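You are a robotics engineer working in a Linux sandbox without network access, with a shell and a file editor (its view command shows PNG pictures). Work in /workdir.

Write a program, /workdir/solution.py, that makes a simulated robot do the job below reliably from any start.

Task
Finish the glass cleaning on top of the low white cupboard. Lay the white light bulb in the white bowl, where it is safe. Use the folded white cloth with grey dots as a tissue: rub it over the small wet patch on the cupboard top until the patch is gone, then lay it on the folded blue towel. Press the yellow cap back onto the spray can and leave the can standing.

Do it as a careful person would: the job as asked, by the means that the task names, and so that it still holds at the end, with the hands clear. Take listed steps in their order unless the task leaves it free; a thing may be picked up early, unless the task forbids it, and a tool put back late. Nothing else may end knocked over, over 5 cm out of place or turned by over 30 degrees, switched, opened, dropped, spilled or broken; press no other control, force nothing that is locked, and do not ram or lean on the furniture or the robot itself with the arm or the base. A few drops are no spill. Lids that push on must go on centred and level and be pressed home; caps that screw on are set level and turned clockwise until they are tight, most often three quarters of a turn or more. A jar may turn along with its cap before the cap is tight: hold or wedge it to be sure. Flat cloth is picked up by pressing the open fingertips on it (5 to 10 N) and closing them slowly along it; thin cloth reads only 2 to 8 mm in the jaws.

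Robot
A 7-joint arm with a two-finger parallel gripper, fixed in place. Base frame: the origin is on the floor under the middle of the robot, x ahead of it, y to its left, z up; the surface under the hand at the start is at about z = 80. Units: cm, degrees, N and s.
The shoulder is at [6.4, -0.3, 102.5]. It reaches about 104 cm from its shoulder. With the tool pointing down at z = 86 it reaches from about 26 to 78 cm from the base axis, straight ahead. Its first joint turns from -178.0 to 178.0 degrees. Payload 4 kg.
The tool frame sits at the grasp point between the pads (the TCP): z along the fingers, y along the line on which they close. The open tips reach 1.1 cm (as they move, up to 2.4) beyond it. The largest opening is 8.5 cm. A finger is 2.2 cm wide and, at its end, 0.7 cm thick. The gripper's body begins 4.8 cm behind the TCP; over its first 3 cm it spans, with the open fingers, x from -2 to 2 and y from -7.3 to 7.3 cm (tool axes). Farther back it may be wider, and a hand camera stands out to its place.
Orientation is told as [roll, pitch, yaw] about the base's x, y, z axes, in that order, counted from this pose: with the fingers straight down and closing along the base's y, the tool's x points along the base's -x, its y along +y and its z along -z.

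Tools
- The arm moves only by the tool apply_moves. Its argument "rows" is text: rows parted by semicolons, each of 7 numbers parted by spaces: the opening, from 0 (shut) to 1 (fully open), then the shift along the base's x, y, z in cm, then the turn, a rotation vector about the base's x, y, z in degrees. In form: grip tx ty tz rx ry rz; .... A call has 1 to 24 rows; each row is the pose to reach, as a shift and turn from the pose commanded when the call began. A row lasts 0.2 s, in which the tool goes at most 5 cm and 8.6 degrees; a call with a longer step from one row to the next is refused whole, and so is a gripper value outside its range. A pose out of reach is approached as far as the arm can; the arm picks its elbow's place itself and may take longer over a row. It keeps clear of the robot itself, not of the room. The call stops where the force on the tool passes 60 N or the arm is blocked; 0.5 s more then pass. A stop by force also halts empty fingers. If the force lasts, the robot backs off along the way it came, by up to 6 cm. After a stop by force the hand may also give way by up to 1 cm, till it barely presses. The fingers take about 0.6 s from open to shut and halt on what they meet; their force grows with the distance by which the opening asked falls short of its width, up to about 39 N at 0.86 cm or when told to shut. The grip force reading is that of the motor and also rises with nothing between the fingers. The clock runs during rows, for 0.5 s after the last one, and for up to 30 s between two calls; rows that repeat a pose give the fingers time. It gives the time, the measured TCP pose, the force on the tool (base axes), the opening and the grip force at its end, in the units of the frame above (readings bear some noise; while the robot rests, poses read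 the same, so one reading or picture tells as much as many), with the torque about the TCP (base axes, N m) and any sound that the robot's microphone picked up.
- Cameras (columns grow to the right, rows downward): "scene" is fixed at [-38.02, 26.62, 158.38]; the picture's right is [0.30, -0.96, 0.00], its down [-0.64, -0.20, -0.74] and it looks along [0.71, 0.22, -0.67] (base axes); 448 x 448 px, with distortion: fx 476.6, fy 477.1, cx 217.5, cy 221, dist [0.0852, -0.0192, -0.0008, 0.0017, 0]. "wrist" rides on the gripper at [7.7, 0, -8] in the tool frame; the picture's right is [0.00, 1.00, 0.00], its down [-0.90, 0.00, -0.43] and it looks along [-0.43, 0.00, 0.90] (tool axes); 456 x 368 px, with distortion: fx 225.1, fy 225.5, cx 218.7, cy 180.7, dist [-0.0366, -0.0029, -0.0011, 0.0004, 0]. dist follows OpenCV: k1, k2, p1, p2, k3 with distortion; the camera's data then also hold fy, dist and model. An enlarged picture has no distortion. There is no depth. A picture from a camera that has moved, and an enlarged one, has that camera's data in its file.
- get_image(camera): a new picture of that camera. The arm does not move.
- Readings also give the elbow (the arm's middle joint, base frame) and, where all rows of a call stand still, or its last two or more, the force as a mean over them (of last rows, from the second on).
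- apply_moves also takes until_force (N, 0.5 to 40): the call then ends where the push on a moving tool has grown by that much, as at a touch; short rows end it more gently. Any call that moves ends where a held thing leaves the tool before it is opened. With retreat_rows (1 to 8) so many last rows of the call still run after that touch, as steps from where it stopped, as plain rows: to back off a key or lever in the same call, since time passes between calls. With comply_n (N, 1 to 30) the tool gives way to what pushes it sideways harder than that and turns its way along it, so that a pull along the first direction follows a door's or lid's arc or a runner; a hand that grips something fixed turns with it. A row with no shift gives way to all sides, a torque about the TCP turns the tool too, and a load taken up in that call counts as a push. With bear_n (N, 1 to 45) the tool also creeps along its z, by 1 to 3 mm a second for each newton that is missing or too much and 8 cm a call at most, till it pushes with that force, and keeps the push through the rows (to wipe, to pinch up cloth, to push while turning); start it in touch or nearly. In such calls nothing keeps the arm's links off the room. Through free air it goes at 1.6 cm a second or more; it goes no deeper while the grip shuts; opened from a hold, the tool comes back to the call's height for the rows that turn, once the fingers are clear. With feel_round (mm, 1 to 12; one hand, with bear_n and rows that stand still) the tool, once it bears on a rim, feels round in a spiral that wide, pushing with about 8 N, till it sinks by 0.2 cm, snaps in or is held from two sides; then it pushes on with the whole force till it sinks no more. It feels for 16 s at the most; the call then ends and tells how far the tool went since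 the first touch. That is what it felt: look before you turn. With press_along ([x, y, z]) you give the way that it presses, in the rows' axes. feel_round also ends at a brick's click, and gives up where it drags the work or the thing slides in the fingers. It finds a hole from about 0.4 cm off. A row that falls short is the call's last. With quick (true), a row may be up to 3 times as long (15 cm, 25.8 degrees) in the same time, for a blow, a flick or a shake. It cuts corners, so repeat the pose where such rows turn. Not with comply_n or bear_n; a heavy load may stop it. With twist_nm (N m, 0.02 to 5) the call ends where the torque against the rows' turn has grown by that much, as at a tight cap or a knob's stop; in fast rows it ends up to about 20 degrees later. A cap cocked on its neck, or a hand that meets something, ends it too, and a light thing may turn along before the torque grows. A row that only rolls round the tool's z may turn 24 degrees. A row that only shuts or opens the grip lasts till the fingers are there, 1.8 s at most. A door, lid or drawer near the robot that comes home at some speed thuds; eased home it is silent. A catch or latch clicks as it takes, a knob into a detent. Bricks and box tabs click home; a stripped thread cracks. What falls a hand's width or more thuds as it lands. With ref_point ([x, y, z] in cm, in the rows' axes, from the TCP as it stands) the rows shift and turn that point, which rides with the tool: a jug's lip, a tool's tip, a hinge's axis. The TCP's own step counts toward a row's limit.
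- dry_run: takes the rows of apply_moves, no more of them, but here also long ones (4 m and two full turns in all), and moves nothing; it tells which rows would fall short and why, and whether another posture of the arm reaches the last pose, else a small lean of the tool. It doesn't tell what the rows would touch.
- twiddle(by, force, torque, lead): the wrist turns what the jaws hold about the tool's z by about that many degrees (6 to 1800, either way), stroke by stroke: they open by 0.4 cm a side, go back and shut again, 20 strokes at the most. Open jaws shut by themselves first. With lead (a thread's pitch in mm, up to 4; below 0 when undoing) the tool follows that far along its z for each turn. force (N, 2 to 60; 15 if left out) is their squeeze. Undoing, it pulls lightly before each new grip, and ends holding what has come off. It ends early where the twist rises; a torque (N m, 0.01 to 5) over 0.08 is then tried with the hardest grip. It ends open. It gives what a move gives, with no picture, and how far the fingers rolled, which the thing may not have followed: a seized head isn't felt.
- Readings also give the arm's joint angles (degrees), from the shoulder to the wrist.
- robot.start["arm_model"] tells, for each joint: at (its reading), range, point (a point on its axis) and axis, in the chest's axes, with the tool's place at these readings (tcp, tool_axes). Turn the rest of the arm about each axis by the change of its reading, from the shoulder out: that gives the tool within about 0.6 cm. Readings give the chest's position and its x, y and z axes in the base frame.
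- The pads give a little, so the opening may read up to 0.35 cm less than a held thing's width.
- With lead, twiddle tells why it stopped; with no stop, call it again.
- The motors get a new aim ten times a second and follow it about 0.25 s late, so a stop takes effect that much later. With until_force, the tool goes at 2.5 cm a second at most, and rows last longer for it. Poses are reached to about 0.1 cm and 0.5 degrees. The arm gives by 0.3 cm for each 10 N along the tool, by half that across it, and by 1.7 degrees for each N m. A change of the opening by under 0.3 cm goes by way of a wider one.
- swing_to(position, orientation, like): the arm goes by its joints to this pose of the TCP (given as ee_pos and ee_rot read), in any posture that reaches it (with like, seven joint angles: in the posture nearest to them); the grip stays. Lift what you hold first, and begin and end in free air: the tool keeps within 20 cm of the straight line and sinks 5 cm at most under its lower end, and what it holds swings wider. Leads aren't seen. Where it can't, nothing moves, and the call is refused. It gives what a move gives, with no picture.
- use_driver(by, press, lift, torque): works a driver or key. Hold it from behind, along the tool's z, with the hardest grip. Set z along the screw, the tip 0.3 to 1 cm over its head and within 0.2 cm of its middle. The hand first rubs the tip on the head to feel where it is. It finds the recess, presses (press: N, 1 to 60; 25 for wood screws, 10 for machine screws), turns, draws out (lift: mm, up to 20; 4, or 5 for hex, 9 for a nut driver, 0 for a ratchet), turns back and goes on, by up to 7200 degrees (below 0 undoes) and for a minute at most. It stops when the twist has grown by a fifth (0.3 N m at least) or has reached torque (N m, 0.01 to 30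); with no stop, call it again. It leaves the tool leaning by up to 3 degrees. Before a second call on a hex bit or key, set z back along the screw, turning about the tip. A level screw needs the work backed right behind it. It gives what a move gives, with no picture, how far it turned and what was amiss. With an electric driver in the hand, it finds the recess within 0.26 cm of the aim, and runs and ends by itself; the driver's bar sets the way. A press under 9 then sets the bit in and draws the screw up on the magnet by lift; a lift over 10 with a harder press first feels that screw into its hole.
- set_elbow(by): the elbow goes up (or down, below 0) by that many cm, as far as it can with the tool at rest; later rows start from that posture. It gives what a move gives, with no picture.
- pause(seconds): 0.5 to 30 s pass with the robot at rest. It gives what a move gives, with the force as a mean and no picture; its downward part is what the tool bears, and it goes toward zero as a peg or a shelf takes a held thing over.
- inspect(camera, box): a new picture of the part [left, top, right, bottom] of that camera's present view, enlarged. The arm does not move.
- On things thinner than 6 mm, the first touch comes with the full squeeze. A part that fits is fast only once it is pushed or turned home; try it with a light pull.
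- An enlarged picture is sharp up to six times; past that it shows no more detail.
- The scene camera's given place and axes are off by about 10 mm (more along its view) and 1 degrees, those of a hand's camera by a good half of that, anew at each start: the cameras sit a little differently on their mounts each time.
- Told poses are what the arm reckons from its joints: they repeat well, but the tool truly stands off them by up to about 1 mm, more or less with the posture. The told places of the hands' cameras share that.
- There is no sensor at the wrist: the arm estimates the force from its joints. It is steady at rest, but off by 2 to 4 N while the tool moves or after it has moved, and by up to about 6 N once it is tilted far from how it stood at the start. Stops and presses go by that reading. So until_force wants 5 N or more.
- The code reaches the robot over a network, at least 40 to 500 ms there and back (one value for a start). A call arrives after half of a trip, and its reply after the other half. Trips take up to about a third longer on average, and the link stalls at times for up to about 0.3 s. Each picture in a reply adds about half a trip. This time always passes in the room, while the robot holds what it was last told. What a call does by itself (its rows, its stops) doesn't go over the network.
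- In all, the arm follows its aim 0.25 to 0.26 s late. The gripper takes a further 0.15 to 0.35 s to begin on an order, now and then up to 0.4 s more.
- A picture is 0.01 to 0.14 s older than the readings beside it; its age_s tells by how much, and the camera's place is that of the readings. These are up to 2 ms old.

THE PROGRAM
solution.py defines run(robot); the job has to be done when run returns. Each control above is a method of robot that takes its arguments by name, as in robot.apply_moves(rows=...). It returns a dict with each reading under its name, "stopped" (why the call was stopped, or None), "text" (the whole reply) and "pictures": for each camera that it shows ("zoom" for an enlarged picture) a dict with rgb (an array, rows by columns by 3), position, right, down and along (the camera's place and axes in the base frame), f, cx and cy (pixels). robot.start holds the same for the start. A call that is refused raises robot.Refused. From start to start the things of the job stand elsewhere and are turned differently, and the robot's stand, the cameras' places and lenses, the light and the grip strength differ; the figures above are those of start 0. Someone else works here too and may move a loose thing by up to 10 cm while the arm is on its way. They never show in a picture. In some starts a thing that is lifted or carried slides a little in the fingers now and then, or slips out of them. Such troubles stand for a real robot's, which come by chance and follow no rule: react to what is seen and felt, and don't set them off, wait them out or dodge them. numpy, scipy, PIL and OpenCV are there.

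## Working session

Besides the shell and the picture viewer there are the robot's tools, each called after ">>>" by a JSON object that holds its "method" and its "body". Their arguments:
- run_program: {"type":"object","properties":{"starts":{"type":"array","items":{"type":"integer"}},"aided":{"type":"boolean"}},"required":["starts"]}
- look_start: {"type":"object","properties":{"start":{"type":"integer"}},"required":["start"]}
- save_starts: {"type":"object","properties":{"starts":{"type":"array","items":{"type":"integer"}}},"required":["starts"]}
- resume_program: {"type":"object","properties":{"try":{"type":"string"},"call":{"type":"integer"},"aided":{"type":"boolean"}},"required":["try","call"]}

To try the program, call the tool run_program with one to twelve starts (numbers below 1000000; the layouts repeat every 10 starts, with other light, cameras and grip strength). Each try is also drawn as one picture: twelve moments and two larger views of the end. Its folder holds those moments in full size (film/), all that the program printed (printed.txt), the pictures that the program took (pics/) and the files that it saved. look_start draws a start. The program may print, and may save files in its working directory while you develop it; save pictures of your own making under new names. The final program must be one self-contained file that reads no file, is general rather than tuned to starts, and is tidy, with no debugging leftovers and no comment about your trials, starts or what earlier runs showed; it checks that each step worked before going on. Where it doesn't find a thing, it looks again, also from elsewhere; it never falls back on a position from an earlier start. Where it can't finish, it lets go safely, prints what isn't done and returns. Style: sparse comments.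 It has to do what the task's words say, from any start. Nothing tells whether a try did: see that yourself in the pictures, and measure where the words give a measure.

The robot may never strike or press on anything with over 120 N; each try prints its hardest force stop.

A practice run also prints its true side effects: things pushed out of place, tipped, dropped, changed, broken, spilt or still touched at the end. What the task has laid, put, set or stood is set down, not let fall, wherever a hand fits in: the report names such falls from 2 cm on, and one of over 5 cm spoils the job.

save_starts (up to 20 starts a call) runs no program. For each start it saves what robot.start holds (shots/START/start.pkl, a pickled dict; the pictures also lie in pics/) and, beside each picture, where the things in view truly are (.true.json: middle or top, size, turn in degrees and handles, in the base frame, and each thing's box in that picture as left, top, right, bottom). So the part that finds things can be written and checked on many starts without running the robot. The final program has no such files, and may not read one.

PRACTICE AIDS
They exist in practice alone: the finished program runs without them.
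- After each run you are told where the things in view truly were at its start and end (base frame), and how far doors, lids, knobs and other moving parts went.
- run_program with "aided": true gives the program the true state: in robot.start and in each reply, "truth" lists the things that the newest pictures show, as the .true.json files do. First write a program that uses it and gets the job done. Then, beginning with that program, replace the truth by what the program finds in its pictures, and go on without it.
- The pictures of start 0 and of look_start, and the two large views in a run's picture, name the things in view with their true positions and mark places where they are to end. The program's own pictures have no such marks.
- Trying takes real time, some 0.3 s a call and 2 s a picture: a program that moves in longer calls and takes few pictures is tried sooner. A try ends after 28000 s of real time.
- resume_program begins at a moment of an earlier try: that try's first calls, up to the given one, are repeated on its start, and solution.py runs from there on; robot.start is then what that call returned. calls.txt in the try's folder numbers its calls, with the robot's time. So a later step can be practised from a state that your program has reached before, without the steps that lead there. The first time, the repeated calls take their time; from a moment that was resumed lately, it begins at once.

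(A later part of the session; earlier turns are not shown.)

View /workdir/tmp/a.png

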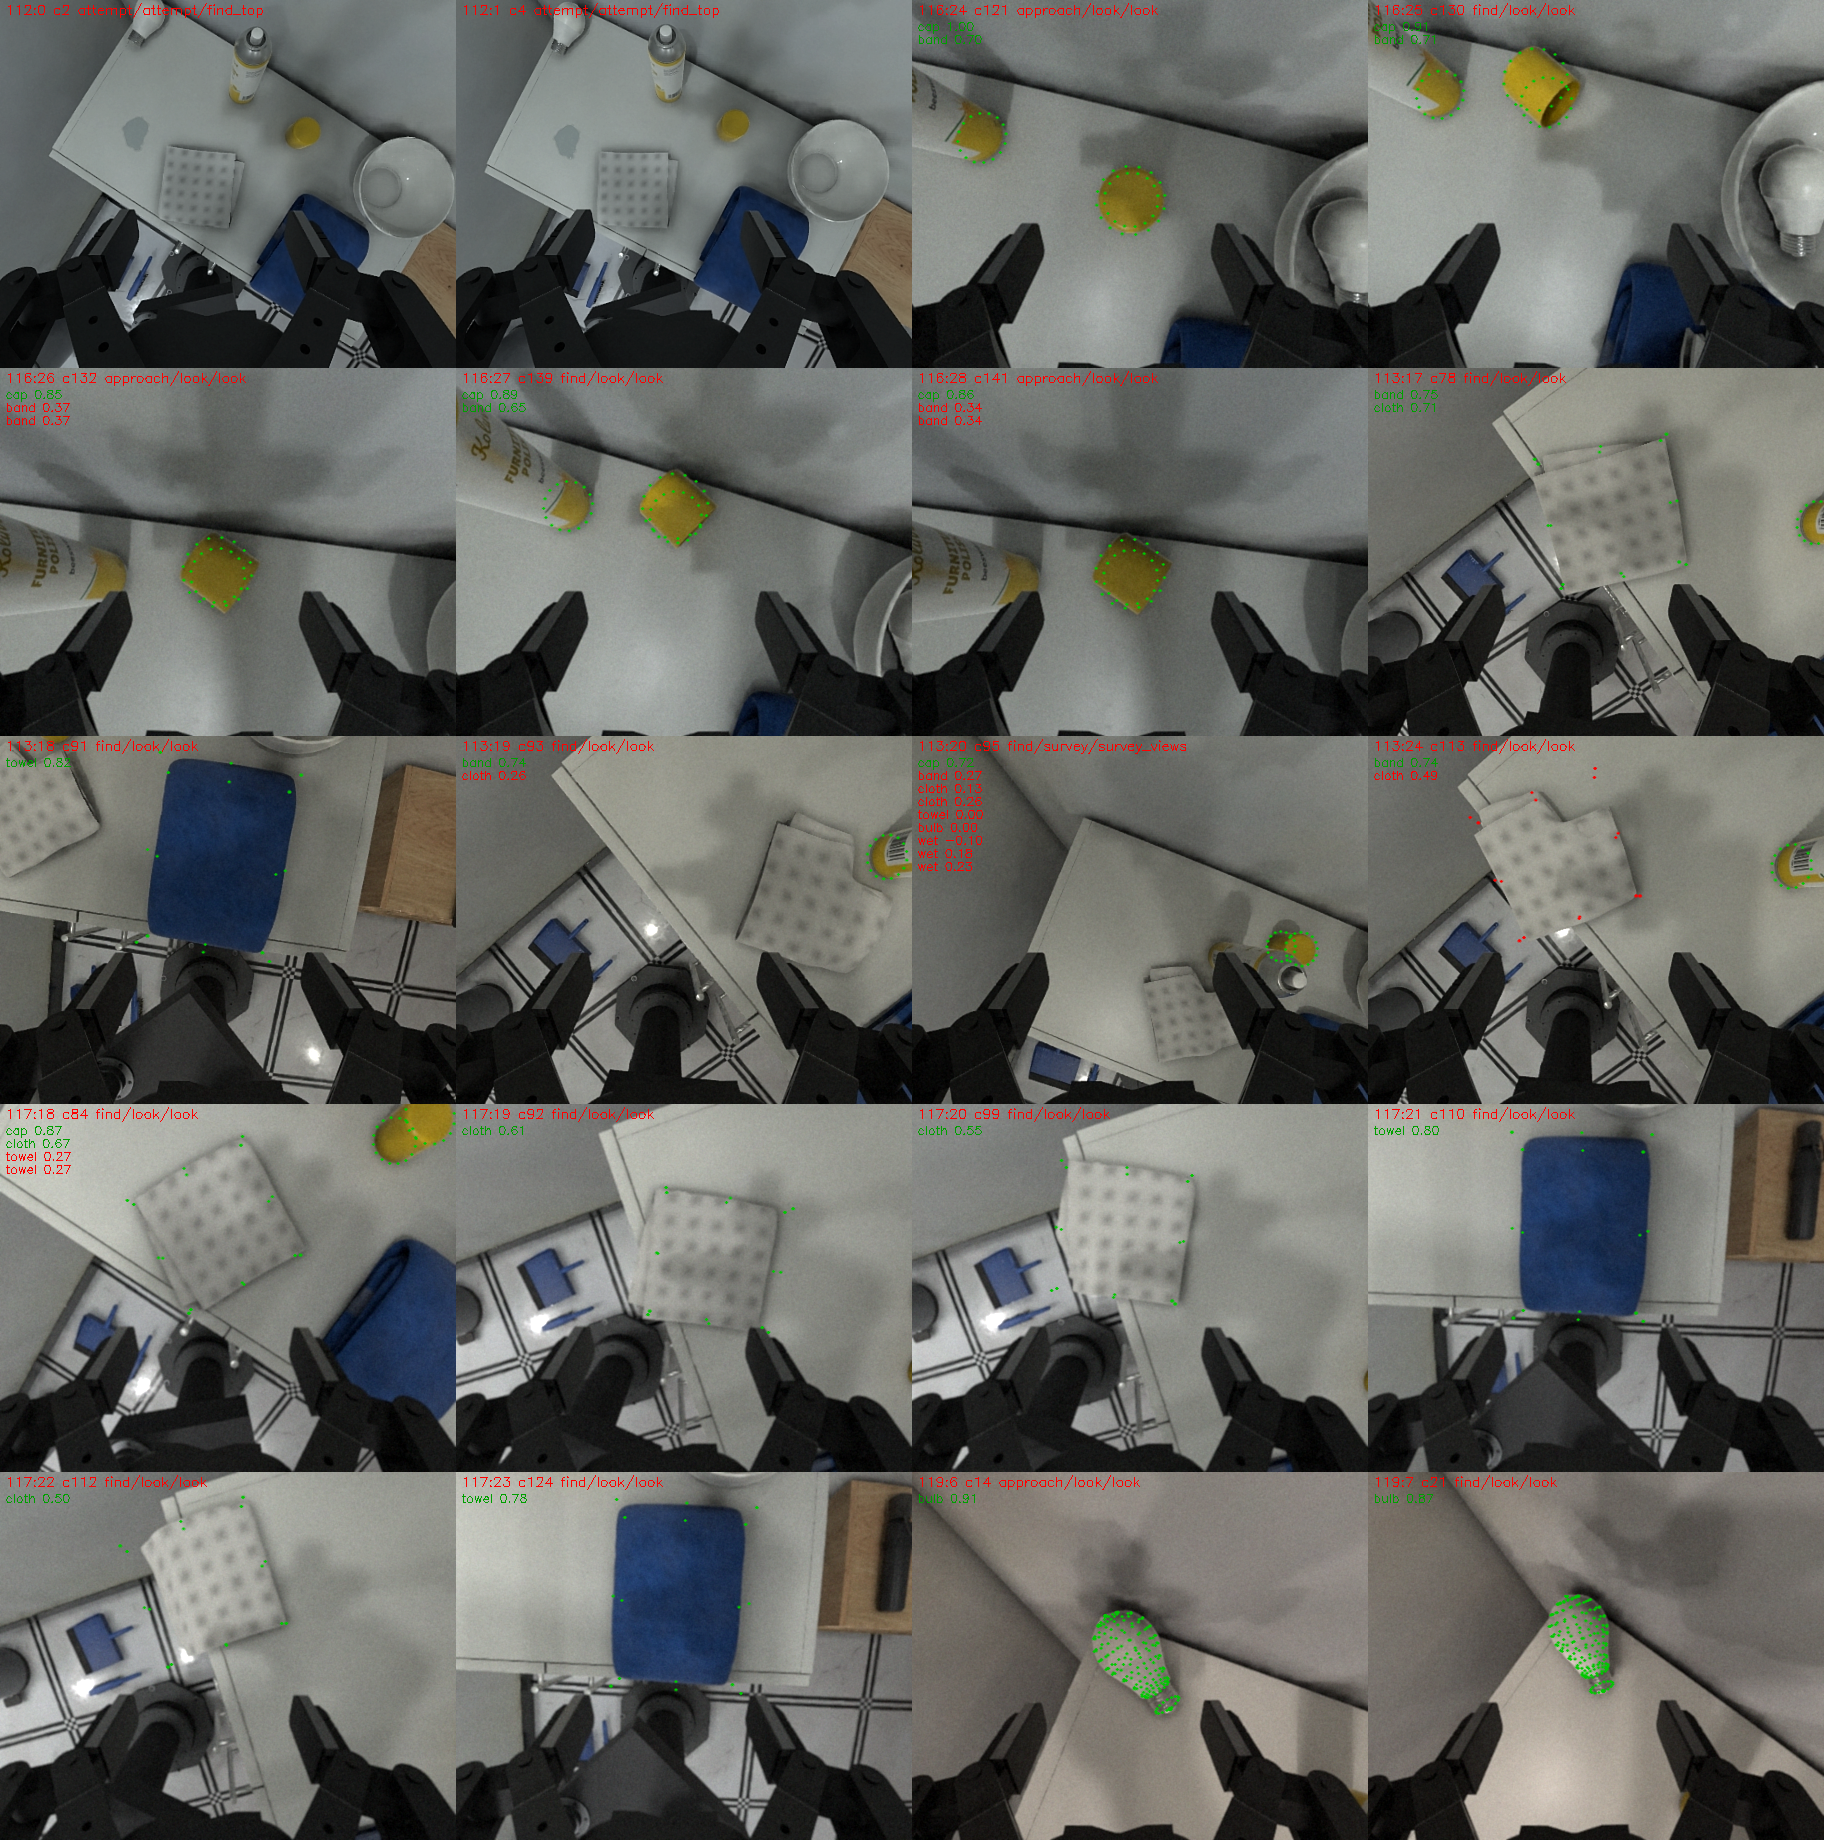

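```bash
cd /workdir && wc -l dev/*.py && cat dev/p1_base.py && cat dev/p2a_view.py
```

```text
    40 dev/aided.py
    42 dev/aided_job.py
    69 dev/core0.py
    28 dev/e1.py
    11 dev/e2.py
    18 dev/e3.py
    34 dev/e4.py
    11 dev/e5.py
    23 dev/e6.py
    17 dev/e7.py
    20 dev/e8.py
   184 dev/p1_base.py
   107 dev/p2a_view.py
    36 dev/p2b_mount.py
   162 dev/p2c_find.py
   238 dev/p3_plan.py
   628 dev/p4_job.py
     4 dev/p5_run.py
   895 dev/solution_aided_017.py
    71 dev/spy.py
    12 dev/x_wall.py
  2650 total
"""Finish the glass cleaning: bulb into the bowl, wipe the patch, cloth onto the towel, cap onto the can.

Lengths are in cm, angles in degrees, positions in the robot's base frame.
"""
import copy
import heapq
import itertools
import re
from collections import namedtuple
from contextlib import suppress

import cv2
import numpy as np
from scipy import ndimage
from scipy.spatial.transform import Rotation

UP = np.array([0.0, 0.0, 1.0])
TOOL_DOWN = np.diag([-1.0, 1.0, -1.0])
CAMERA_AT = np.array([7.7, 0.0, -8.0])
OPEN, HIGH = 8.5, 112.0
WRIST_DOWN, WRIST_LEVEL = (0.0, 60.0, 0.0), (85.0, -75.0, 60.0)
# The outline of an open finger as the camera sees it: from, to, outward normal, number of points.
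FINGER_EDGES = [((1.0, 4.55, 0.84), (1.0, 4.9, 0.84), (0, 0, 1), 8),
                ((0.7, 4.365, 1.0), (-0.6, 4.365, 1.0), (0, -1, 0), 8),
                ((-1.1, 4.385, 0.4), (-1.1, 4.385, -2.3), (0, -1, 0), 12),
                ((0.8, 5.71, -0.6), (0.8, 5.71, -2.5), (0, 1, 0), 10),
                ((1.1, 5.07, 0.8), (1.1, 5.07, 0.4), (0, 1, 0), 3)]
MAST, MAST_HEAD = np.array([-7.0, 17.5, 0.0]), np.array([-4.0, 17.5, 153.0])

# Sizes of the things. Profiles are (distance along the axis, radius).
TOP_Z, TOP_DEPTH, TOP_LENGTH = 80.0, 42.0, 80.0
GLOBE, BULB_SLOPE = 2.9, 14.0
BULB = np.array([(3.15, 0.0), (2.75, 1.15), (2.0, 2.15), (1.0, 2.76), (0.0, 2.9), (-1.0, 2.82), (-1.7, 2.6),
                 (-2.8, 2.1), (-4.0, 1.7), (-5.0, 1.5), (-5.3, 1.3), (-7.1, 1.3), (-7.6, 0.0)])
BOWL = np.array([(1.1, 0.0), (1.15, 3.5), (2.2, 5.7), (3.7, 7.2), (5.6, 8.4), (8.0, 9.0)])
BOWL_RADIUS, BOWL_HEIGHT = 9.5, 8.0
CAN_RADIUS, CAN_HEIGHT, CAN_BAND, CAN_SEAT = 2.8, 19.5, (15.7, 16.35), 16.4
CAP_RADIUS, CAP_HEIGHT = 2.85, 5.2
CLOTH_HALF, CLOTH_THICK, CLOTH_HANG, CLOTH_GAP, DRAPE = 8.2, 2.0, 14.0, 7.0, 13.0
TOWEL_HALF, TOWEL_HEIGHT = np.array([12.0, 9.0]), 5.6


class Failure(Exception):
    pass


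class Thing:
    """The bulb is at its globe's centre, the cap at its own; the others are at the middle of their foot."""

    def __init__(self, at, axis=UP):
        self.at, self.axis = np.array(at, float), np.array(axis, float)


def unit(v):
    v = np.asarray(v, float)
    return v / np.maximum(np.linalg.norm(v, axis=-1, keepdims=True), 1e-9)


def norm(v):
    return np.linalg.norm(v, axis=-1)


def heading(degrees):
    a = np.radians(degrees)
    return np.stack([np.cos(a), np.sin(a), np.zeros_like(a)], -1)


def bearing(v):
    return np.degrees(np.arctan2(v[..., 1], v[..., 0]))


def angle(a, b):
    return np.degrees(np.arccos(np.clip((unit(a) * unit(b)).sum(-1), -1, 1)))


def at_height(p, z):
    p = np.array(p, float)
    p[..., 2] = z
    return p


def flat(v):
    return at_height(v, 0.0)


def turn(axis, degrees):
    return Rotation.from_rotvec(np.asarray(axis) * np.radians(np.asarray(degrees))[..., None]).as_matrix()


def leaning(toward, tilt, spin=0.0):
    """Tool axes with the fingers tilted from the vertical toward a bearing, the camera on that side."""
    toward, tilt, spin = np.broadcast_arrays(toward, tilt, spin)
    return turn(heading(toward - 90.0), tilt) @ turn(UP, toward + 180.0 + spin) @ TOOL_DOWN


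def grid(*axes):
    return np.array(list(itertools.product(*axes)), float).T


def between(start, goal, fractions):
    (p, rot), (q, end) = start, goal
    f = np.asarray(fractions, float)[:, None]
    swing = Rotation.from_matrix(end @ rot.T).as_rotvec()
    return p + f * (q - p), Rotation.from_rotvec(f * swing).as_matrix() @ rot


def angle_between(rot, other):
    return np.degrees(Rotation.from_matrix(rot @ other.T).magnitude())


def trace(poses, step, degrees):
    """Evenly spaced poses along the straight legs between the given ones, without the first."""
    legs = []
    for a, b in zip(poses, poses[1:]):
        n = max(1, int(np.ceil(max(norm(b[0] - a[0]) / step, angle_between(a[1], b[1]) / degrees))))
        legs.append(between(a, b, np.arange(1, n + 1) / n))
    return np.concatenate([leg[0] for leg in legs]), np.concatenate([leg[1] for leg in legs])


def cross_axes(axis):
    helper = np.where(np.abs(axis[..., 2:]) < 0.9, UP, [1.0, 0.0, 0.0])
    first = unit(np.cross(helper, axis))
    return first, np.cross(axis, first)


def ring(count):
    return heading(np.arange(count) * 360.0 / count)


def disc(radius, count):
    return radius * np.sqrt((np.arange(count)[:, None] + 0.5) / count) * heading(137.5 * np.arange(count))


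def rectangle(half, per_side):
    """Points along the sides of a rectangle, and their outward normals."""
    normals = np.repeat(ring(4), per_side, 0)
    along = np.tile(np.linspace(-1.0, 1.0, per_side), 4)[:, None] * np.cross(UP, normals)
    return (normals + along) * [half[0], half[1], 0.0], normals


def askew(degrees):
    """The smallest turn that does the same to a square."""
    return (degrees + 45.0) % 90.0 - 45.0


def lifts(*heights):
    return [(height * UP, 0.0) for height in heights]


def revolved(centre, axis, profile, count=10):
    a, b = cross_axes(axis)
    round_ = ring(count)[:, :2] @ np.array([a, b])
    return np.concatenate([centre + s * axis + r * round_ for s, r in profile])


def finger_reach(width):
    """How far the fingertips stand beyond the TCP at this opening."""
    return -3.3 + np.sqrt(5.7 ** 2 - (width / 2 - 0.6) ** 2)


def finger_boxes(width):
    y, tip = width / 2, finger_reach(width)
    return [((-1.1, 1.1), (y, y + 0.7), (tip - 3.8, tip)),
            ((-0.8, 0.8), (y + 0.7, y + 1.3), (tip - 3.8, tip - 0.7)),
            ((-1.7, 1.7), (y, y + 1.9), (tip - 5.2, tip - 3.8)),
            ((-1.9, 1.9), (min(y, 1.0), y + 3.05), (tip - 6.5, tip - 4.7))]


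def hand_points(width):
    """Points on the outside of the gripper, its camera and the wrist, in the tool frame."""
    boxes = finger_boxes(width)
    boxes[3] = (boxes[3][0], (width / 2 + 0.5, boxes[3][1][1]), boxes[3][2])
    boxes += [((-2.0, 2.0), (0.0, 4.0), (-10.0, -4.8)),
              ((-1.0, 1.0), (4.0, max(6.3, width / 2 + 3.0)), (-9.8, -6.0)),
              ((6.2, 9.7), (0.0, 1.5), (-11.8, -8.0)),
              ((3.5, 7.6), (0.0, 4.7), (-16.5, -13.2)),
              ((-5.5, -3.2), (0.0, 2.0), (-12.0, -8.2))]
    points = []
    for box in boxes:
        sides = [np.linspace(lo, hi, int(np.ceil((hi - lo) / 2.3)) + 1) for lo, hi in box]
        half = grid(*sides).T
        points += [half, half * [1, -1, 1]]
    wrist = [(-z, 3.9 if z < 22 else 5.0) for z in np.arange(10.0, 36.0, 2.5)]
    return np.concatenate(points + [revolved(np.zeros(3), UP, wrist, 12)])


def blur(image, sigma):
    return cv2.GaussianBlur(image, (0, 0), sigma)


def dottedness(light, scale):
    """How thickly grey spots on white, a cm wide at this many pixels to the cm, lie round each pixel."""
    smooth = blur(light, 0.4 * scale)
    xx, xy, yy = (cv2.Sobel(smooth, -1, 2 - k, k) * scale ** 2 / 4 for k in range(3))
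    hollow = (xx + yy) / 2 - np.hypot((xx - yy) / 2, xy)
    return blur(np.clip(hollow / 0.04 - 0.5, 0, 1) * (ndimage.minimum_filter(light, int(3 * scale)) > 0.4), scale)


def grain(light):
    """The direction of the edges round each pixel, as the cosine and sine of twice its angle, times its clearness."""
    x, y = cv2.Sobel(light, -1, 1, 0) / 8, cv2.Sobel(light, -1, 0, 1) / 8
    power = x * x + y * y
    power = blur(power, 1.2) + 2.0 * np.median(power) + 1e-5
    return blur(x * x - y * y, 1.2) / power, blur(2 * x * y, 1.2) / power


class View:
    """A picture of the wrist camera, white-balanced and split into the qualities that tell the things apart."""

    def __init__(self, picture, arm):
        self.picture, self.tool, self.width = picture, arm.pose, arm.width
        rgb = blur(picture["rgb"].astype(np.float32), 0.7)
        rgb /= np.median(rgb[rgb[..., 2] >= np.median(rgb[..., 2])], 0) + 1e-3
        light, scale = rgb.mean(2), float(picture["f"] / (picture["position"][2] - TOP_Z))
        real, imaginary = grain(light)
        self.raw = {"light": light, "warm": rgb[..., 0] - rgb[..., 2], "dotted": dottedness(light, scale),
                    "grain": real, "slant": imaginary}
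        self.channels = self.raw
        self.remount(np.zeros(6))

    def remount(self, mount):
        """Corrects the camera's place by a shift and a turn about the TCP, both in the tool frame."""
        at, rot = self.tool
        twist = Rotation.from_rotvec(rot @ mount[3:], degrees=True).as_matrix()
        self.at = at + twist @ (self.picture["position"] - at) + rot @ mount[:3]
        self.axes = np.array([self.picture[side] for side in ("right", "down", "along")]) @ twist.T

    def hide(self, solid):
        """Takes what lies within the outline of these points out of sight."""
        mask = np.zeros(self.raw["light"].shape, np.uint8)
        cv2.fillConvexPoly(mask, cv2.convexHull(self.pixels(solid).astype(np.int32)), 1)
        hidden = cv2.dilate(mask, np.ones((7, 7))) > 0
        self.channels = {name: np.where(hidden, np.float32("nan"), image) for name, image in self.channels.items()}

    def hide_fingers(self):
        for box, side in itertools.product(finger_boxes(self.width), (1, -1)):
            self.hide(self.tool[0] + (grid(*box).T * [1, side, 1]) @ self.tool[1].T)

    def pixels(self, p):
        picture = self.picture
        x, y, z = np.moveaxis(((p - self.at) @ self.axes.T).astype(np.float32), -1, 0)
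        x, y = (np.clip(part / np.maximum(z, 0.1), -1.8, 1.8) for part in (x, y))
        k1, k2, p1, p2, k3 = map(float, picture.get("dist", np.zeros(5)))
        r2 = x * x + y * y
        scale = 1 + r2 * (k1 + r2 * (k2 + r2 * k3)) + 2 * p1 * y + 2 * p2 * x
        return np.stack([picture["cx"] + picture["f"] * (x * scale + p2 * r2),
                         picture["cy"] + picture.get("fy", picture["f"]) * (y * scale + p1 * r2)], -1)

    def sample(self, channel, p):
        """The channel where these points show; NaN where they are out of sight."""
        px = self.pixels(p).astype(np.float32)
        values = cv2.remap(self.channels[channel], px.reshape(-1, px.shape[-2], 2), None, cv2.INTER_LINEAR,
                           borderValue=np.nan)
        return values.reshape(px.shape[:-1])

    def shows(self, p):
        return np.isfinite(self.sample("light", p[None])[0])

    def exceeds(self, channel, points, others, contrast):
        """From -1 to 1: how clearly the channel is higher at the points than at the others."""
        return np.tanh((self.sample(channel, points) - self.sample(channel, others)) / contrast)

    def edge(self, channel, points, offsets, contrast):
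        return self.exceeds(channel, points - offsets, points + offsets, contrast)

    def outline(self, points, normals):
        """From -1 to 1: how clearly an edge or a line of any shade runs through the points, across their normals."""
        across = unit(self.pixels(points + 0.2 * normals) - self.pixels(points))
        x, y = across[..., 0], across[..., 1]
        return self.sample("grain", points) * (x * x - y * y) + self.sample("slant", points) * 2 * x * y


def agreement(evidence, share=0.7):
    """The mean of what is in sight, lessened where that is under the given share."""
    return np.nansum(evidence, -1) / np.maximum(np.isfinite(evidence).sum(-1), share * evidence.shape[-1])


def best_of(score, trials, reach, count=1):
    scores = [score(part, reach) for part in np.array_split(trials, len(trials) // 2000 + 1)]
    return trials[np.argsort(-np.concatenate(scores))[:count]]


def climb(score, guess, spread, reaches, count=100):
    """Raises score(trials, reach) by drawing trials round the best ones, looking ever closer at the edges."""
    rng = np.random.default_rng(0)
    mean, shape = np.array(guess, float), np.diag(np.square(spread))
    for reach in reaches:
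        best = best_of(score, np.vstack([mean, rng.multivariate_normal(mean, shape, count)]), reach, count // 8)
        shape = 0.3 * shape + 0.7 * (best - mean).T @ (best - mean) / len(best)
        mean = best.mean(0)
    return mean, score(mean[None], reaches[-1])[0]
```

```bash
cd /workdir && cat dev/p2b_mount.py
```

```text
def find_mount(views):
    """How the camera sits on the hand, from the outline of the open fingers, which is the same in all views."""
    view = copy.copy(views[0])
    view.channels = {"light": np.max([other.raw["light"] for other in views], 0)}
    view.remount(np.zeros(6))
    points = np.concatenate([np.linspace(a, b, count) for a, b, _, count in FINGER_EDGES])
    normals = np.concatenate([[normal] * count for _, _, normal, count in FINGER_EDGES])
    points, normals = (np.concatenate([half, half * [1, -1, 1]]) for half in (points, normals))
    at, rot = view.tool

    def score(mounts, reach):
        seen = (points - mounts[:, None, :3]) @ Rotation.from_rotvec(mounts[:, 3:], degrees=True).as_matrix()
        evidence = -view.edge("light", at + seen @ rot.T, reach * normals @ rot.T, 0.7)
        return agreement(evidence, 1.0) - 0.0015 * (mounts[:, 3:] ** 2).sum(1)

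    guess, = best_of(score, grid(*[np.arange(-2.0, 2.1, 0.25)] * 3, [0], [0], [0]).T, 0.2)
    return climb(score, guess, [0.2] * 3 + [0.6] * 3, [0.2] * 3 + [0.12] * 4 + [0.08] * 14, 400)[0]


def find_top(views, shoulder):
    """The cupboard top, from its outline, which is lighter inside. Trials are its angle and the shoulder's u and v."""
    half = np.array([TOP_DEPTH, TOP_LENGTH, 0.0]) / 2
    outline, normals = rectangle(half, 14)

    def score(trials, reach):
        axes = np.swapaxes(turn(UP, trials[:, 0]), 1, 2)
        points = at_height(shoulder + (outline + half - np.pad(trials[:, None, 1:], [(0, 0), (0, 0), (0, 1)])) @ axes, TOP_Z)
        return agreement(np.hstack([view.edge("light", points, reach * normals @ axes, 0.15) for view in views]), 0.5)

    ahead = bearing(np.mean([view.at for view in views], 0) - shoulder)
    trials = grid(ahead + np.arange(-75.0, 76.0, 3.0), np.arange(-45.0, -8.0, 1.5), np.arange(0.0, 81.0, 2.0)).T
    fits = [climb(score, guess, [1.5, 1.0, 1.5], [1.2] * 3 + [0.8] * 3 + [0.5] * 6) for guess in best_of(score, trials, 1.5, 6)]
    (turned, u, v), quality = max(fits, key=lambda fit: fit[1])
    return Top(shoulder - u * heading(turned) - v * heading(turned + 90.0), turned), quality
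```

```bash
cd /workdir && cat dev/p2c_find.py
```

```text
# Each of the following gives the evidence for a thing at each of several places, turned along the axis beside it.

def turned_along(points, axis):
    return points[:, :1] * axis + points[:, 1:2] * np.cross(UP, axis)


def ridge(view, points, offsets, contrast):
    return np.mean([view.exceeds("light", points, points + side * offsets, contrast) for side in (1, -1)], 0)


def blue_signs(view, at, axis, reach):
    return np.tanh(-view.sample("warm", at + disc(7.5, 30) + 4.0 * UP) / 0.15)


def towel_signs(view, at, axis, reach):
    outline, normals = (turned_along(part, axis) for part in rectangle([11.0, 8.15], 9))
    return -view.edge("warm", at + outline + 4.0 * UP, (0.3 + reach) * normals, 0.15)


def cap_signs(view, at, axis, reach):
    """The cap shows its far edge at its top and its near edge at its foot."""
    outline = at + 2.72 * ring(24)
    far = ((outline - view.at) * ring(24)).sum(-1, keepdims=True) > 0
    return view.edge("warm", outline + np.where(far, 2.55, -2.55) * UP, (0.1 + reach) * ring(24), 0.2)


def band_signs(view, at, axis, reach):
    """The yellow bands at the can's foot and shoulder, on the side toward the camera."""
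    near = heading(bearing(view.at - at) + np.linspace(-80.0, 80.0, 11))
    wall = at + CAN_RADIUS * near
    foot = view.exceeds("warm", wall + 1.2 * UP - 0.3 * reach * near, wall + reach * near, 0.15)
    band = [view.exceeds("warm", wall + 16.1 * UP, wall + 16.1 * UP + side * (0.4 + reach) * (near - UP), 0.15)
            for side in (1, -1)]
    return np.concatenate([foot, np.minimum(*band)], -1)


def valve_signs(view, at, axis, reach):
    """From above: the dark groove between the white nozzle and the bright rim round it."""
    groove = at + 1.22 * ring(16) + 18.3 * UP
    rim = view.exceeds("light", groove + (0.2 + 0.3 * reach) * ring(16), groove, 0.25)
    nozzle = view.exceeds("light", at + 0.45 * ring(16) + 19.3 * UP, groove, 0.25)
    return np.minimum(rim, nozzle)


def bowl_signs(view, at, axis, reach):
    """The light rim, and the dark ring round the floor."""
    rim = ridge(view, at + 9.33 * ring(48) + 8.25 * UP, (0.2 + reach) * ring(48), 0.05)
    return np.concatenate([rim, -ridge(view, at + 3.85 * ring(12) + 1.1 * UP, 0.7 * ring(12), 0.05)], -1)


def pattern_signs(view, at, axis, reach):
    return view.sample("dotted", at + disc(7.5, 40) + CLOTH_THICK * UP)


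def cloth_signs(view, at, axis, reach):
    """The grey dots, the edges of the upper layer and the lower one, which stands out on one side."""
    at, axis = at + CLOTH_THICK * UP, axis @ turn(UP, 2.7).T
    lattice = 2.77 * grid(np.arange(-2.5, 3.0), np.arange(-2.0, 3.0), [0.0]).T + [-0.15, 1.1, 0.0]
    dots, inward = at + turned_along(lattice, axis), -np.sign(lattice[:, :1]) * axis
    darker = [view.exceeds("light", dots + 1.38 * side, dots, 0.05)
              for side in (inward, np.cross(UP, axis), np.cross(axis, UP))]
    outline, normals = rectangle([7.7, 7.2], 7)
    outline = np.vstack([outline + [0.05, 0.7, 0.0], np.linspace([-2.0, -7.3, -1.0], [5.5, -8.4, -1.0], 7)])
    edges = view.outline(at + turned_along(outline, axis), turned_along(np.vstack([normals, normals[-7:]]), axis))
    return np.concatenate([np.min(darker, 0), edges], -1)


def glass_edge(view, points, normals, reach):
    """Glass has a thin light rim with a shade outside it."""
    return (view.outline(points, normals) + view.edge("light", points, (0.05 + 0.4 * reach) * normals, 0.05)) / 2


def globe_signs(view, at, axis, reach):
    first, second = cross_axes(unit(at - view.at))
    normals = ring(20)[:, :1] * first + ring(20)[:, 1:2] * second
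    return glass_edge(view, at + (GLOBE + 0.13) * normals, normals, reach)


def bulb_signs(view, at, axis, reach):
    """The outline of the glass, and the thread, which is darker than the neck."""
    sight = unit(at - view.at)
    side = unit(np.cross(axis, sight))
    arc = heading(np.linspace(-90.0, 90.0, 15))
    dome = arc[:, :1] * np.cross(sight, side) + arc[:, 1:2] * side
    along = np.tile(np.linspace(-0.8, -4.7, 7), 2)[:, None]
    flank = np.repeat([1.0, -1.0], 7)[:, None] * side
    neck = at + along * axis + (np.interp(along, *BULB[::-1].T) + 0.17) * flank
    thread = at + np.tile(np.linspace(-6.1, -7.1, 7), 2)[:, None] * axis + 0.95 * flank
    return np.concatenate([glass_edge(view, at + (GLOBE + 0.13) * dome + 0.2 * arc[:, :1] ** 2 * axis, dome, reach),
                           glass_edge(view, neck, flank - 0.25 * axis, reach),
                           (view.exceeds("light", thread + 2.3 * axis, thread, 0.1)
                            + view.outline(thread + 0.35 * flank, flank)) / 2], -1)


def wet_signs(view, at, axis, reach):
    """Water makes the top darker and bluer."""
    inner, outer = at + 1.6 * ring(16), at + 4.0 * ring(16)
    return np.minimum(view.exceeds("warm", outer, inner, 0.02), view.exceeds("light", outer, inner, 0.08))


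# A rough test goes first for things that have a front. Share: how much of the thing has to be in sight.
Finder = namedtuple("Finder", "name signs rough step share least")
FINDERS = [Finder("cap", cap_signs, None, 0.6, 0.8, 0.6),
           Finder("can", band_signs, None, 0.5, 0.65, 0.55),
           Finder("cloth", cloth_signs, pattern_signs, 0.6, 0.85, 0.5),
           Finder("towel", towel_signs, blue_signs, 1.5, 0.8, 0.6),
           Finder("bulb", bulb_signs, globe_signs, 0.4, 1.0, 0.62),
           Finder("bowl", bowl_signs, None, 0.5, 0.6, 0.36),
           Finder("patch", wet_signs, None, 0.6, 0.9, 0.7)]
VALVE = Finder("can", valve_signs, None, 0.2, 1.0, 0.72)
TOWEL_CORNER = Finder("towel", towel_signs, None, 0.8, 0.35, 0.55)


def hull(name, thing):
    """Points round a thing, within whose outline it hides what is behind it."""
    if name in ("towel", "cloth"):
        half, height = (TOWEL_HALF - 0.5, 4.5) if name == "towel" else ([7.6, 7.6], CLOTH_THICK)
        foot = thing.at + turned_along(rectangle(half, 3)[0], thing.axis)
        return np.concatenate([foot, foot + height * UP])
    profile = {"cap": [(-2.6, CAP_RADIUS), (2.6, CAP_RADIUS)], "bulb": BULB, "bowl": BOWL,
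               "can": [(0.0, CAN_RADIUS), (CAN_SEAT, CAN_RADIUS), (CAN_HEIGHT, 1.0)]}[name]
    return revolved(thing.at, thing.axis if name in ("cap", "bulb") else UP, profile, 16)


def locate(view, world, finder, near=None, within=14.0):
    """Where the view best agrees with a thing, anywhere on the top or near where it was; and how well it does."""
    def score(trials, reach, signs=finder.signs):
        at, axis = world.resting(finder.name, trials)
        return agreement(signs(view, at[:, None], axis[:, None], reach), finder.share)

    step = finder.step
    trials = world.top.place(*grid(np.arange(1.0, TOP_DEPTH - 1.0, step), np.arange(1.0, TOP_LENGTH - 1.0, step)), 0.0)
    if near:
        trials = at_height(trials[norm(trials - flat(near.at)) < within], bearing(near.axis))
    if finder.rough:
        spots = best_of(lambda trials, reach: score(trials, reach, finder.rough), trials, step, 250)
        trials = (spots[:, None] + np.outer(np.arange(0.0, 360.0, 6.0), UP)).reshape(-1, 3)
    spread = np.array([step, step, 6.0 if finder.rough else 0.0]) / 2
    jitter = spread * np.random.default_rng(0).uniform(-1, 1, (12, 3))
    trials = (best_of(score, trials, step, 100)[:, None] + jitter).reshape(-1, 3)
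    trial, quality = climb(score, best_of(score, trials, 0.7 * step)[0], spread, step * np.linspace(0.7, 0.3, 7))
    at, axis = world.resting(finder.name, trial[None])
    return Thing(at[0], axis[0]), quality


def locate_held_cap(view, guess):
    """The centre of the level cap between the fingers, from the size and place of its outline."""
    def score(centres, reach):
        return agreement(cap_signs(view, centres[:, None], UP, reach - 0.1), 1.0)

    return climb(score, guess, [0.4, 0.4, 0.4], [0.8, 0.6, 0.5, 0.4, 0.3, 0.2] + [0.12] * 6)


def wettest(view, patch):
    """The spot round the patch that is the bluest against the dry top, and by how much; NaN if it is out of sight."""
    spots = patch.at + disc(4.5, 150)
    dry = np.nanmedian(view.sample("warm", patch.at + 5.5 * ring(40)))
    tint = dry - view.sample("warm", spots[:, None] + disc(0.5, 12)).mean(1)
    tint[np.isnan(tint) & (norm(spots - patch.at) > 3.0)] = 0.0
    return Thing(spots[np.argmax(tint)]), tint.max()
```

```bash
cd /workdir && cat dev/p3_plan.py
```

```text
class Top:
    """The cupboard top: u runs from the front edge to the wall, v from the right end to the left."""

    def __init__(self, corner, angle):
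        self.corner, self.angle = flat(corner), angle
        self.axes = np.array([heading(angle), heading(angle + 90.0), UP])

    def place(self, u, v, z=TOP_Z):
        return self.corner + np.stack(np.broadcast_arrays(u, v, z), -1) @ self.axes

    def local(self, p):
        return (p - self.corner) @ self.axes.T

    def margin(self, p):
        u, v = self.local(p)[..., 0], self.local(p)[..., 1]
        return np.minimum(np.minimum(u, TOP_DEPTH - u), np.minimum(v, TOP_LENGTH - v))


def outside(*excess):
    """Signed distance from a box or a cylinder, given how far a point exceeds each of its bounds."""
    excess = np.stack(excess)
    return np.sqrt((np.maximum(excess, 0) ** 2).sum(0)) + np.minimum(excess.max(0), 0)


def distance_to(name, thing, p):
    d = p - thing.at
    r, z = norm(d[..., :2]), p[..., 2] - TOP_Z
    if name == "can":
        return outside(r - CAN_RADIUS, z - CAN_HEIGHT)
    if name == "cap":
        along = d @ thing.axis
        return outside(norm(d - along[..., None] * thing.axis) - CAP_RADIUS, np.abs(along) - CAP_HEIGHT / 2)
    if name == "bulb":
        along = np.clip(d @ thing.axis, -6.3, 0.0)
        return norm(d - along[..., None] * thing.axis) - np.interp(along, [-6.3, -4.0, 0.0], [1.4, 1.6, GLOBE])
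    if name == "bowl":
        fine = np.linspace(0, len(BOWL) - 1, 21)
        wall = np.stack([np.interp(fine, np.arange(len(BOWL)), column) for column in BOWL.T], -1)
        gap = outside(r - BOWL_RADIUS, z - BOWL_HEIGHT)
        hollow = (r < BOWL[-1, 1]) & (z < 16) & (z > np.interp(r, BOWL[:, 1], BOWL[:, 0]))
        gap[hollow] = np.hypot(z[hollow, None] - wall[:, 0], r[hollow, None] - wall[:, 1]).min(-1)
        return gap
    half, height = (TOWEL_HALF, TOWEL_HEIGHT) if name == "towel" else ((CLOTH_HALF, CLOTH_HALF), CLOTH_THICK)
    across = np.cross(UP, thing.axis)
    return outside(np.abs(d @ thing.axis) - half[0], np.abs(d @ across) - half[1], z - height)


class World:
    """Where things were last seen, and how near a pose of the hand comes to them."""

    def __init__(self, start):
        model = start["arm_model"]
        joints = np.array(model["point"]) + start["chest position"]
        self.shoulder = joints[1]
        self.upper_arm, self.forearm = norm(joints[3] - joints[1]), norm(joints[5] - joints[3])
        self.hand = norm(np.array(model["tcp"]) - model["point"][5])
        self.top = None
        self.things = {}
        self.rng = np.random.default_rng(0)

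    def outward(self, p):
        return bearing(p - self.shoulder)

    def resting(self, name, trials):
        """The place and axis that a thing has when it rests at each (x, y, bearing), on whatever is there."""
        at, axis = at_height(trials, TOP_Z), heading(trials[:, 2])

        def over(other, within):
            return other in self.things and norm(flat(at - self.things[other].at)) < within

        if name in ("cloth", "bulb", "cap"):
            at[:, 2] += TOWEL_HEIGHT * over("towel", 9.0)
        if name == "cap":
            at[:, 2] += CAP_HEIGHT / 2 + CAN_SEAT * over("can", 2.5)
            return at, 0.0 * axis + UP
        if name == "bulb":
            in_bowl = over("bowl", 7.0)
            at[:, 2] += GLOBE + 1.1 * in_bowl
            axis = unit(axis + np.outer(np.tan(np.radians(BULB_SLOPE - 8.0 * in_bowl)), UP))
        return at, axis

    def gaps(self, at, rot, shape, skip=()):
        """The least distance from each obstacle, for each of several poses."""
        p = at[:, None] + shape @ np.swapaxes(rot, 1, 2)
        gaps = {"robot": outside(norm((p - self.shoulder)[..., :2]) - 10.0, p[..., 2] - 110.0)}
        if self.top is None:
            gaps["top"] = p[..., 2] - TOP_Z - CAN_HEIGHT
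        else:
            u, v, z = np.moveaxis(self.top.local(p), -1, 0)
            middle = np.abs(v - TOP_LENGTH / 2)
            gaps["top"] = outside(-u, middle - TOP_LENGTH / 2, z - TOP_Z)
            gaps["handles"] = outside(-u - 4.0, middle - 8.0, z - TOP_Z + 5.0)
            gaps["wall"] = np.minimum(TOP_DEPTH + 1.0 - u, TOP_LENGTH + 16.0 - v)
            gaps["rack"] = outside(-u, v + 2.0, z - TOP_Z - 4.0)
            for name, thing in self.things.items():
                if name not in skip and name != "patch":
                    gaps[name] = distance_to(name, thing, p)
        return {name: gap.min(1) for name, gap in gaps.items() if name not in skip}

    def clearance(self, at, rot, shape, skip=()):
        return np.min(list(self.gaps(at, rot, shape, skip).values()), 0)

    def spare(self, at, rot):
        """Room left, roughly in cm, in the arm's reach, in its wrist joints and from the mast, with the elbow up."""
        fingers = rot[..., 2]
        wrist = at - self.hand * fingers
        length, along = norm(wrist - self.shoulder), unit(wrist - self.shoulder)
        lift = unit(UP - along * along[..., 2:])
        cosine = np.clip((self.forearm ** 2 + length ** 2 - self.upper_arm ** 2) / (2 * self.forearm * length), -1, 1)
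        forearm = along * cosine[..., None] - lift * np.sqrt(1 - cosine ** 2)[..., None]
        elbow, hinge = wrist - self.forearm * forearm, unit(np.cross(fingers, forearm))
        twist, bend, roll = angle(hinge, np.cross(along, lift)), angle(forearm, fingers), angle(hinge, rot[..., 1])
        links = np.array([a + part * (b - a) for a, b in ((self.shoulder, elbow), (elbow, wrist), (wrist, at))
                          for part in (0.25, 0.5, 0.75, 1.0)])
        head = np.maximum(np.abs(links - MAST_HEAD) - [0.0, 4.5, 0.0], 0)
        return np.min([self.upper_arm + self.forearm - 1.0 - length, length - 26.5,
                       norm(flat(wrist - self.shoulder)) - 15.0,
                       norm(flat(links - MAST)).min(0) - 9.5, norm(head).min(0) - 13.5,
                       (112.0 - bend) / 4, (bend - 10.0) / 4, (150.0 - roll) / 4, (150.0 - twist) / 4], 0)

    def route(self, start, goal, shape, skip, keep_low, room):
        """A short clear way from one pose to another, by a search over scattered way points; None if none is found."""
        ends = np.array([start[0], goal[0]]), np.array([start[1], goal[1]])
        end_gaps = self.gaps(*ends, shape, skip)
        least_spare = min(0.5, self.spare(*ends).min() - 0.3)

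        def clear(at, rot):
            slack = 0.15 * norm(at[:, None] - ends[0]) - 0.15
            gaps = self.gaps(at, rot, shape, skip)
            fine = [gaps[name] >= np.minimum(room, (end_gaps[name] + slack).min(1)) for name in gaps]
            return np.all(fine, 0) & (self.spare(at, rot) >= least_spare)

        def passable(a, b):
            at, rot = trace([a, b], 2.0, 7.0)
            return all(clear(at[k::3], rot[k::3]).all() for k in range(min(3, len(at))))

        if passable(start, goal):
            return [start, goal]
        rng = self.rng
        part = rng.uniform(-0.4, 1.4, 700).clip(0, 1)
        at, rot = between(start, goal, part)
        at += rng.uniform([-1, -1, -0.1], [1, 1, 1], at.shape) * rng.choice([5.0, 10.0, 17.0, 28.0], (len(at), 1))
        keep = np.flatnonzero(clear(at, rot))[:200]
        poses = [start, goal, *zip(at[keep], rot[keep])]
        at = np.array([pose[0] for pose in poses])
        cost = norm(at[:, None] - at) + 0.5 * keep_low * np.abs(at[:, None, 2] - at[:, 2]) + 2.0
        queue, reached = [(0.0, 0.0, [0])], set()
        for _ in range(900):
            while queue and queue[0][2][-1] in reached:
                heapq.heappop(queue)
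            if not queue:
                break
            _, spent, path = heapq.heappop(queue)
            last = path[-1]
            if last and not passable(poses[path[-2]], poses[last]):
                continue
            if last == 1:
                return [poses[k] for k in path]
            reached.add(last)
            for k, total in enumerate(spent + cost[last]):
                detour = 0.02 * cost[last, k] ** 2 * (k != 1)
                heapq.heappush(queue, (total + detour + 1.5 * cost[k, 1] * (k != 1), total, path + [k]))
        return None


class Arm:
    def __init__(self, robot):
        self.robot = robot
        self.opening = 1.0
        self.load = None
        self.heard = ""
        self.take(robot.start)

    def take(self, reply):
        self.joints = reply["joint angles"]
        self.at = np.array(reply["ee_pos"], float)
        self.rot = Rotation.from_euler("xyz", reply["ee_rot"], degrees=True).as_matrix() @ TOOL_DOWN
        self.width = reply["gripper_width"]
        self.heard += str(reply.get("heard") or "")
        if self.load is not None and self.width < self.opening * OPEN + 0.35:
            self.load = None
            raise Failure("it slipped out of the fingers")
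        return reply["stopped"] or ""

    @property
    def pose(self):
        return self.at, self.rot

    def send(self, at, rot, openings=None, **options):
        """Passes through the given poses; returns why the robot stopped, if it did."""
        openings = np.full(len(at), self.opening) if openings is None else openings
        origin, done = self.pose, 0
        for _ in range(len(at) // 24 + 8):
            part = slice(done, done + 24)
            shifts = flat(at[part] - origin[0]) if "bear_n" in options else at[part] - origin[0]
            turns = Rotation.from_matrix(rot[part] @ origin[1].T).as_rotvec(degrees=True)
            rows = np.column_stack([openings[part], shifts, turns])
            text = "; ".join(" ".join(f"{value:.3f}" for value in row) for row in rows)
            self.opening = float(rows[-1, 0])
            stopped = self.take(self.robot.apply_moves(rows=text, **options))
            if "left the tool" in stopped:
                origin, done = self.pose, done + int(re.search(r"row (\d+)", stopped + " row 1")[1]) - 1
            elif stopped or done + 24 >= len(at):
                break
            else:
                origin, done = (at[part][-1], rot[part][-1]), done + 24
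        return stopped

    def follow(self, poses, step=2.0, **options):
        at, rot = trace([self.pose, *poses], step, 7.0)
        return self.send(np.concatenate([at, at[-1:]]), np.concatenate([rot, rot[-1:]]), **options)

    def line(self, at, rot=None, step=2.0, **options):
        return self.follow([(at, self.rot if rot is None else rot)], step, **options)

    def stay(self, rows, openings=None, **options):
        return self.send(np.array([self.at] * rows), np.array([self.rot] * rows), openings, **options)

    def grip(self, width, rows=1):
        self.load = None
        openings = np.linspace(self.opening, np.clip(width / OPEN, 0, 1), rows + 1)[1:]
        self.stay(rows + 1, np.append(openings, openings[-1]))

    def swing(self, at, rot, like):
        orientation = Rotation.from_matrix(rot @ TOOL_DOWN.T).as_euler("xyz", degrees=True)
        self.take(self.robot.swing_to(position=at.tolist(), orientation=orientation.tolist(), like=like))

    def raise_elbow(self):
        self.take(self.robot.set_elbow(by=30.0))

    def reaches(self, at, rot, within=1.0):
        return norm(self.at - at) < within and angle_between(self.rot, rot) < 4.0

    def wound_up(self):
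        _, _, swivel, _, twist, bend, roll = self.joints
        return bend < 0 or max(abs(swivel), abs(twist), abs(roll)) > 120
```

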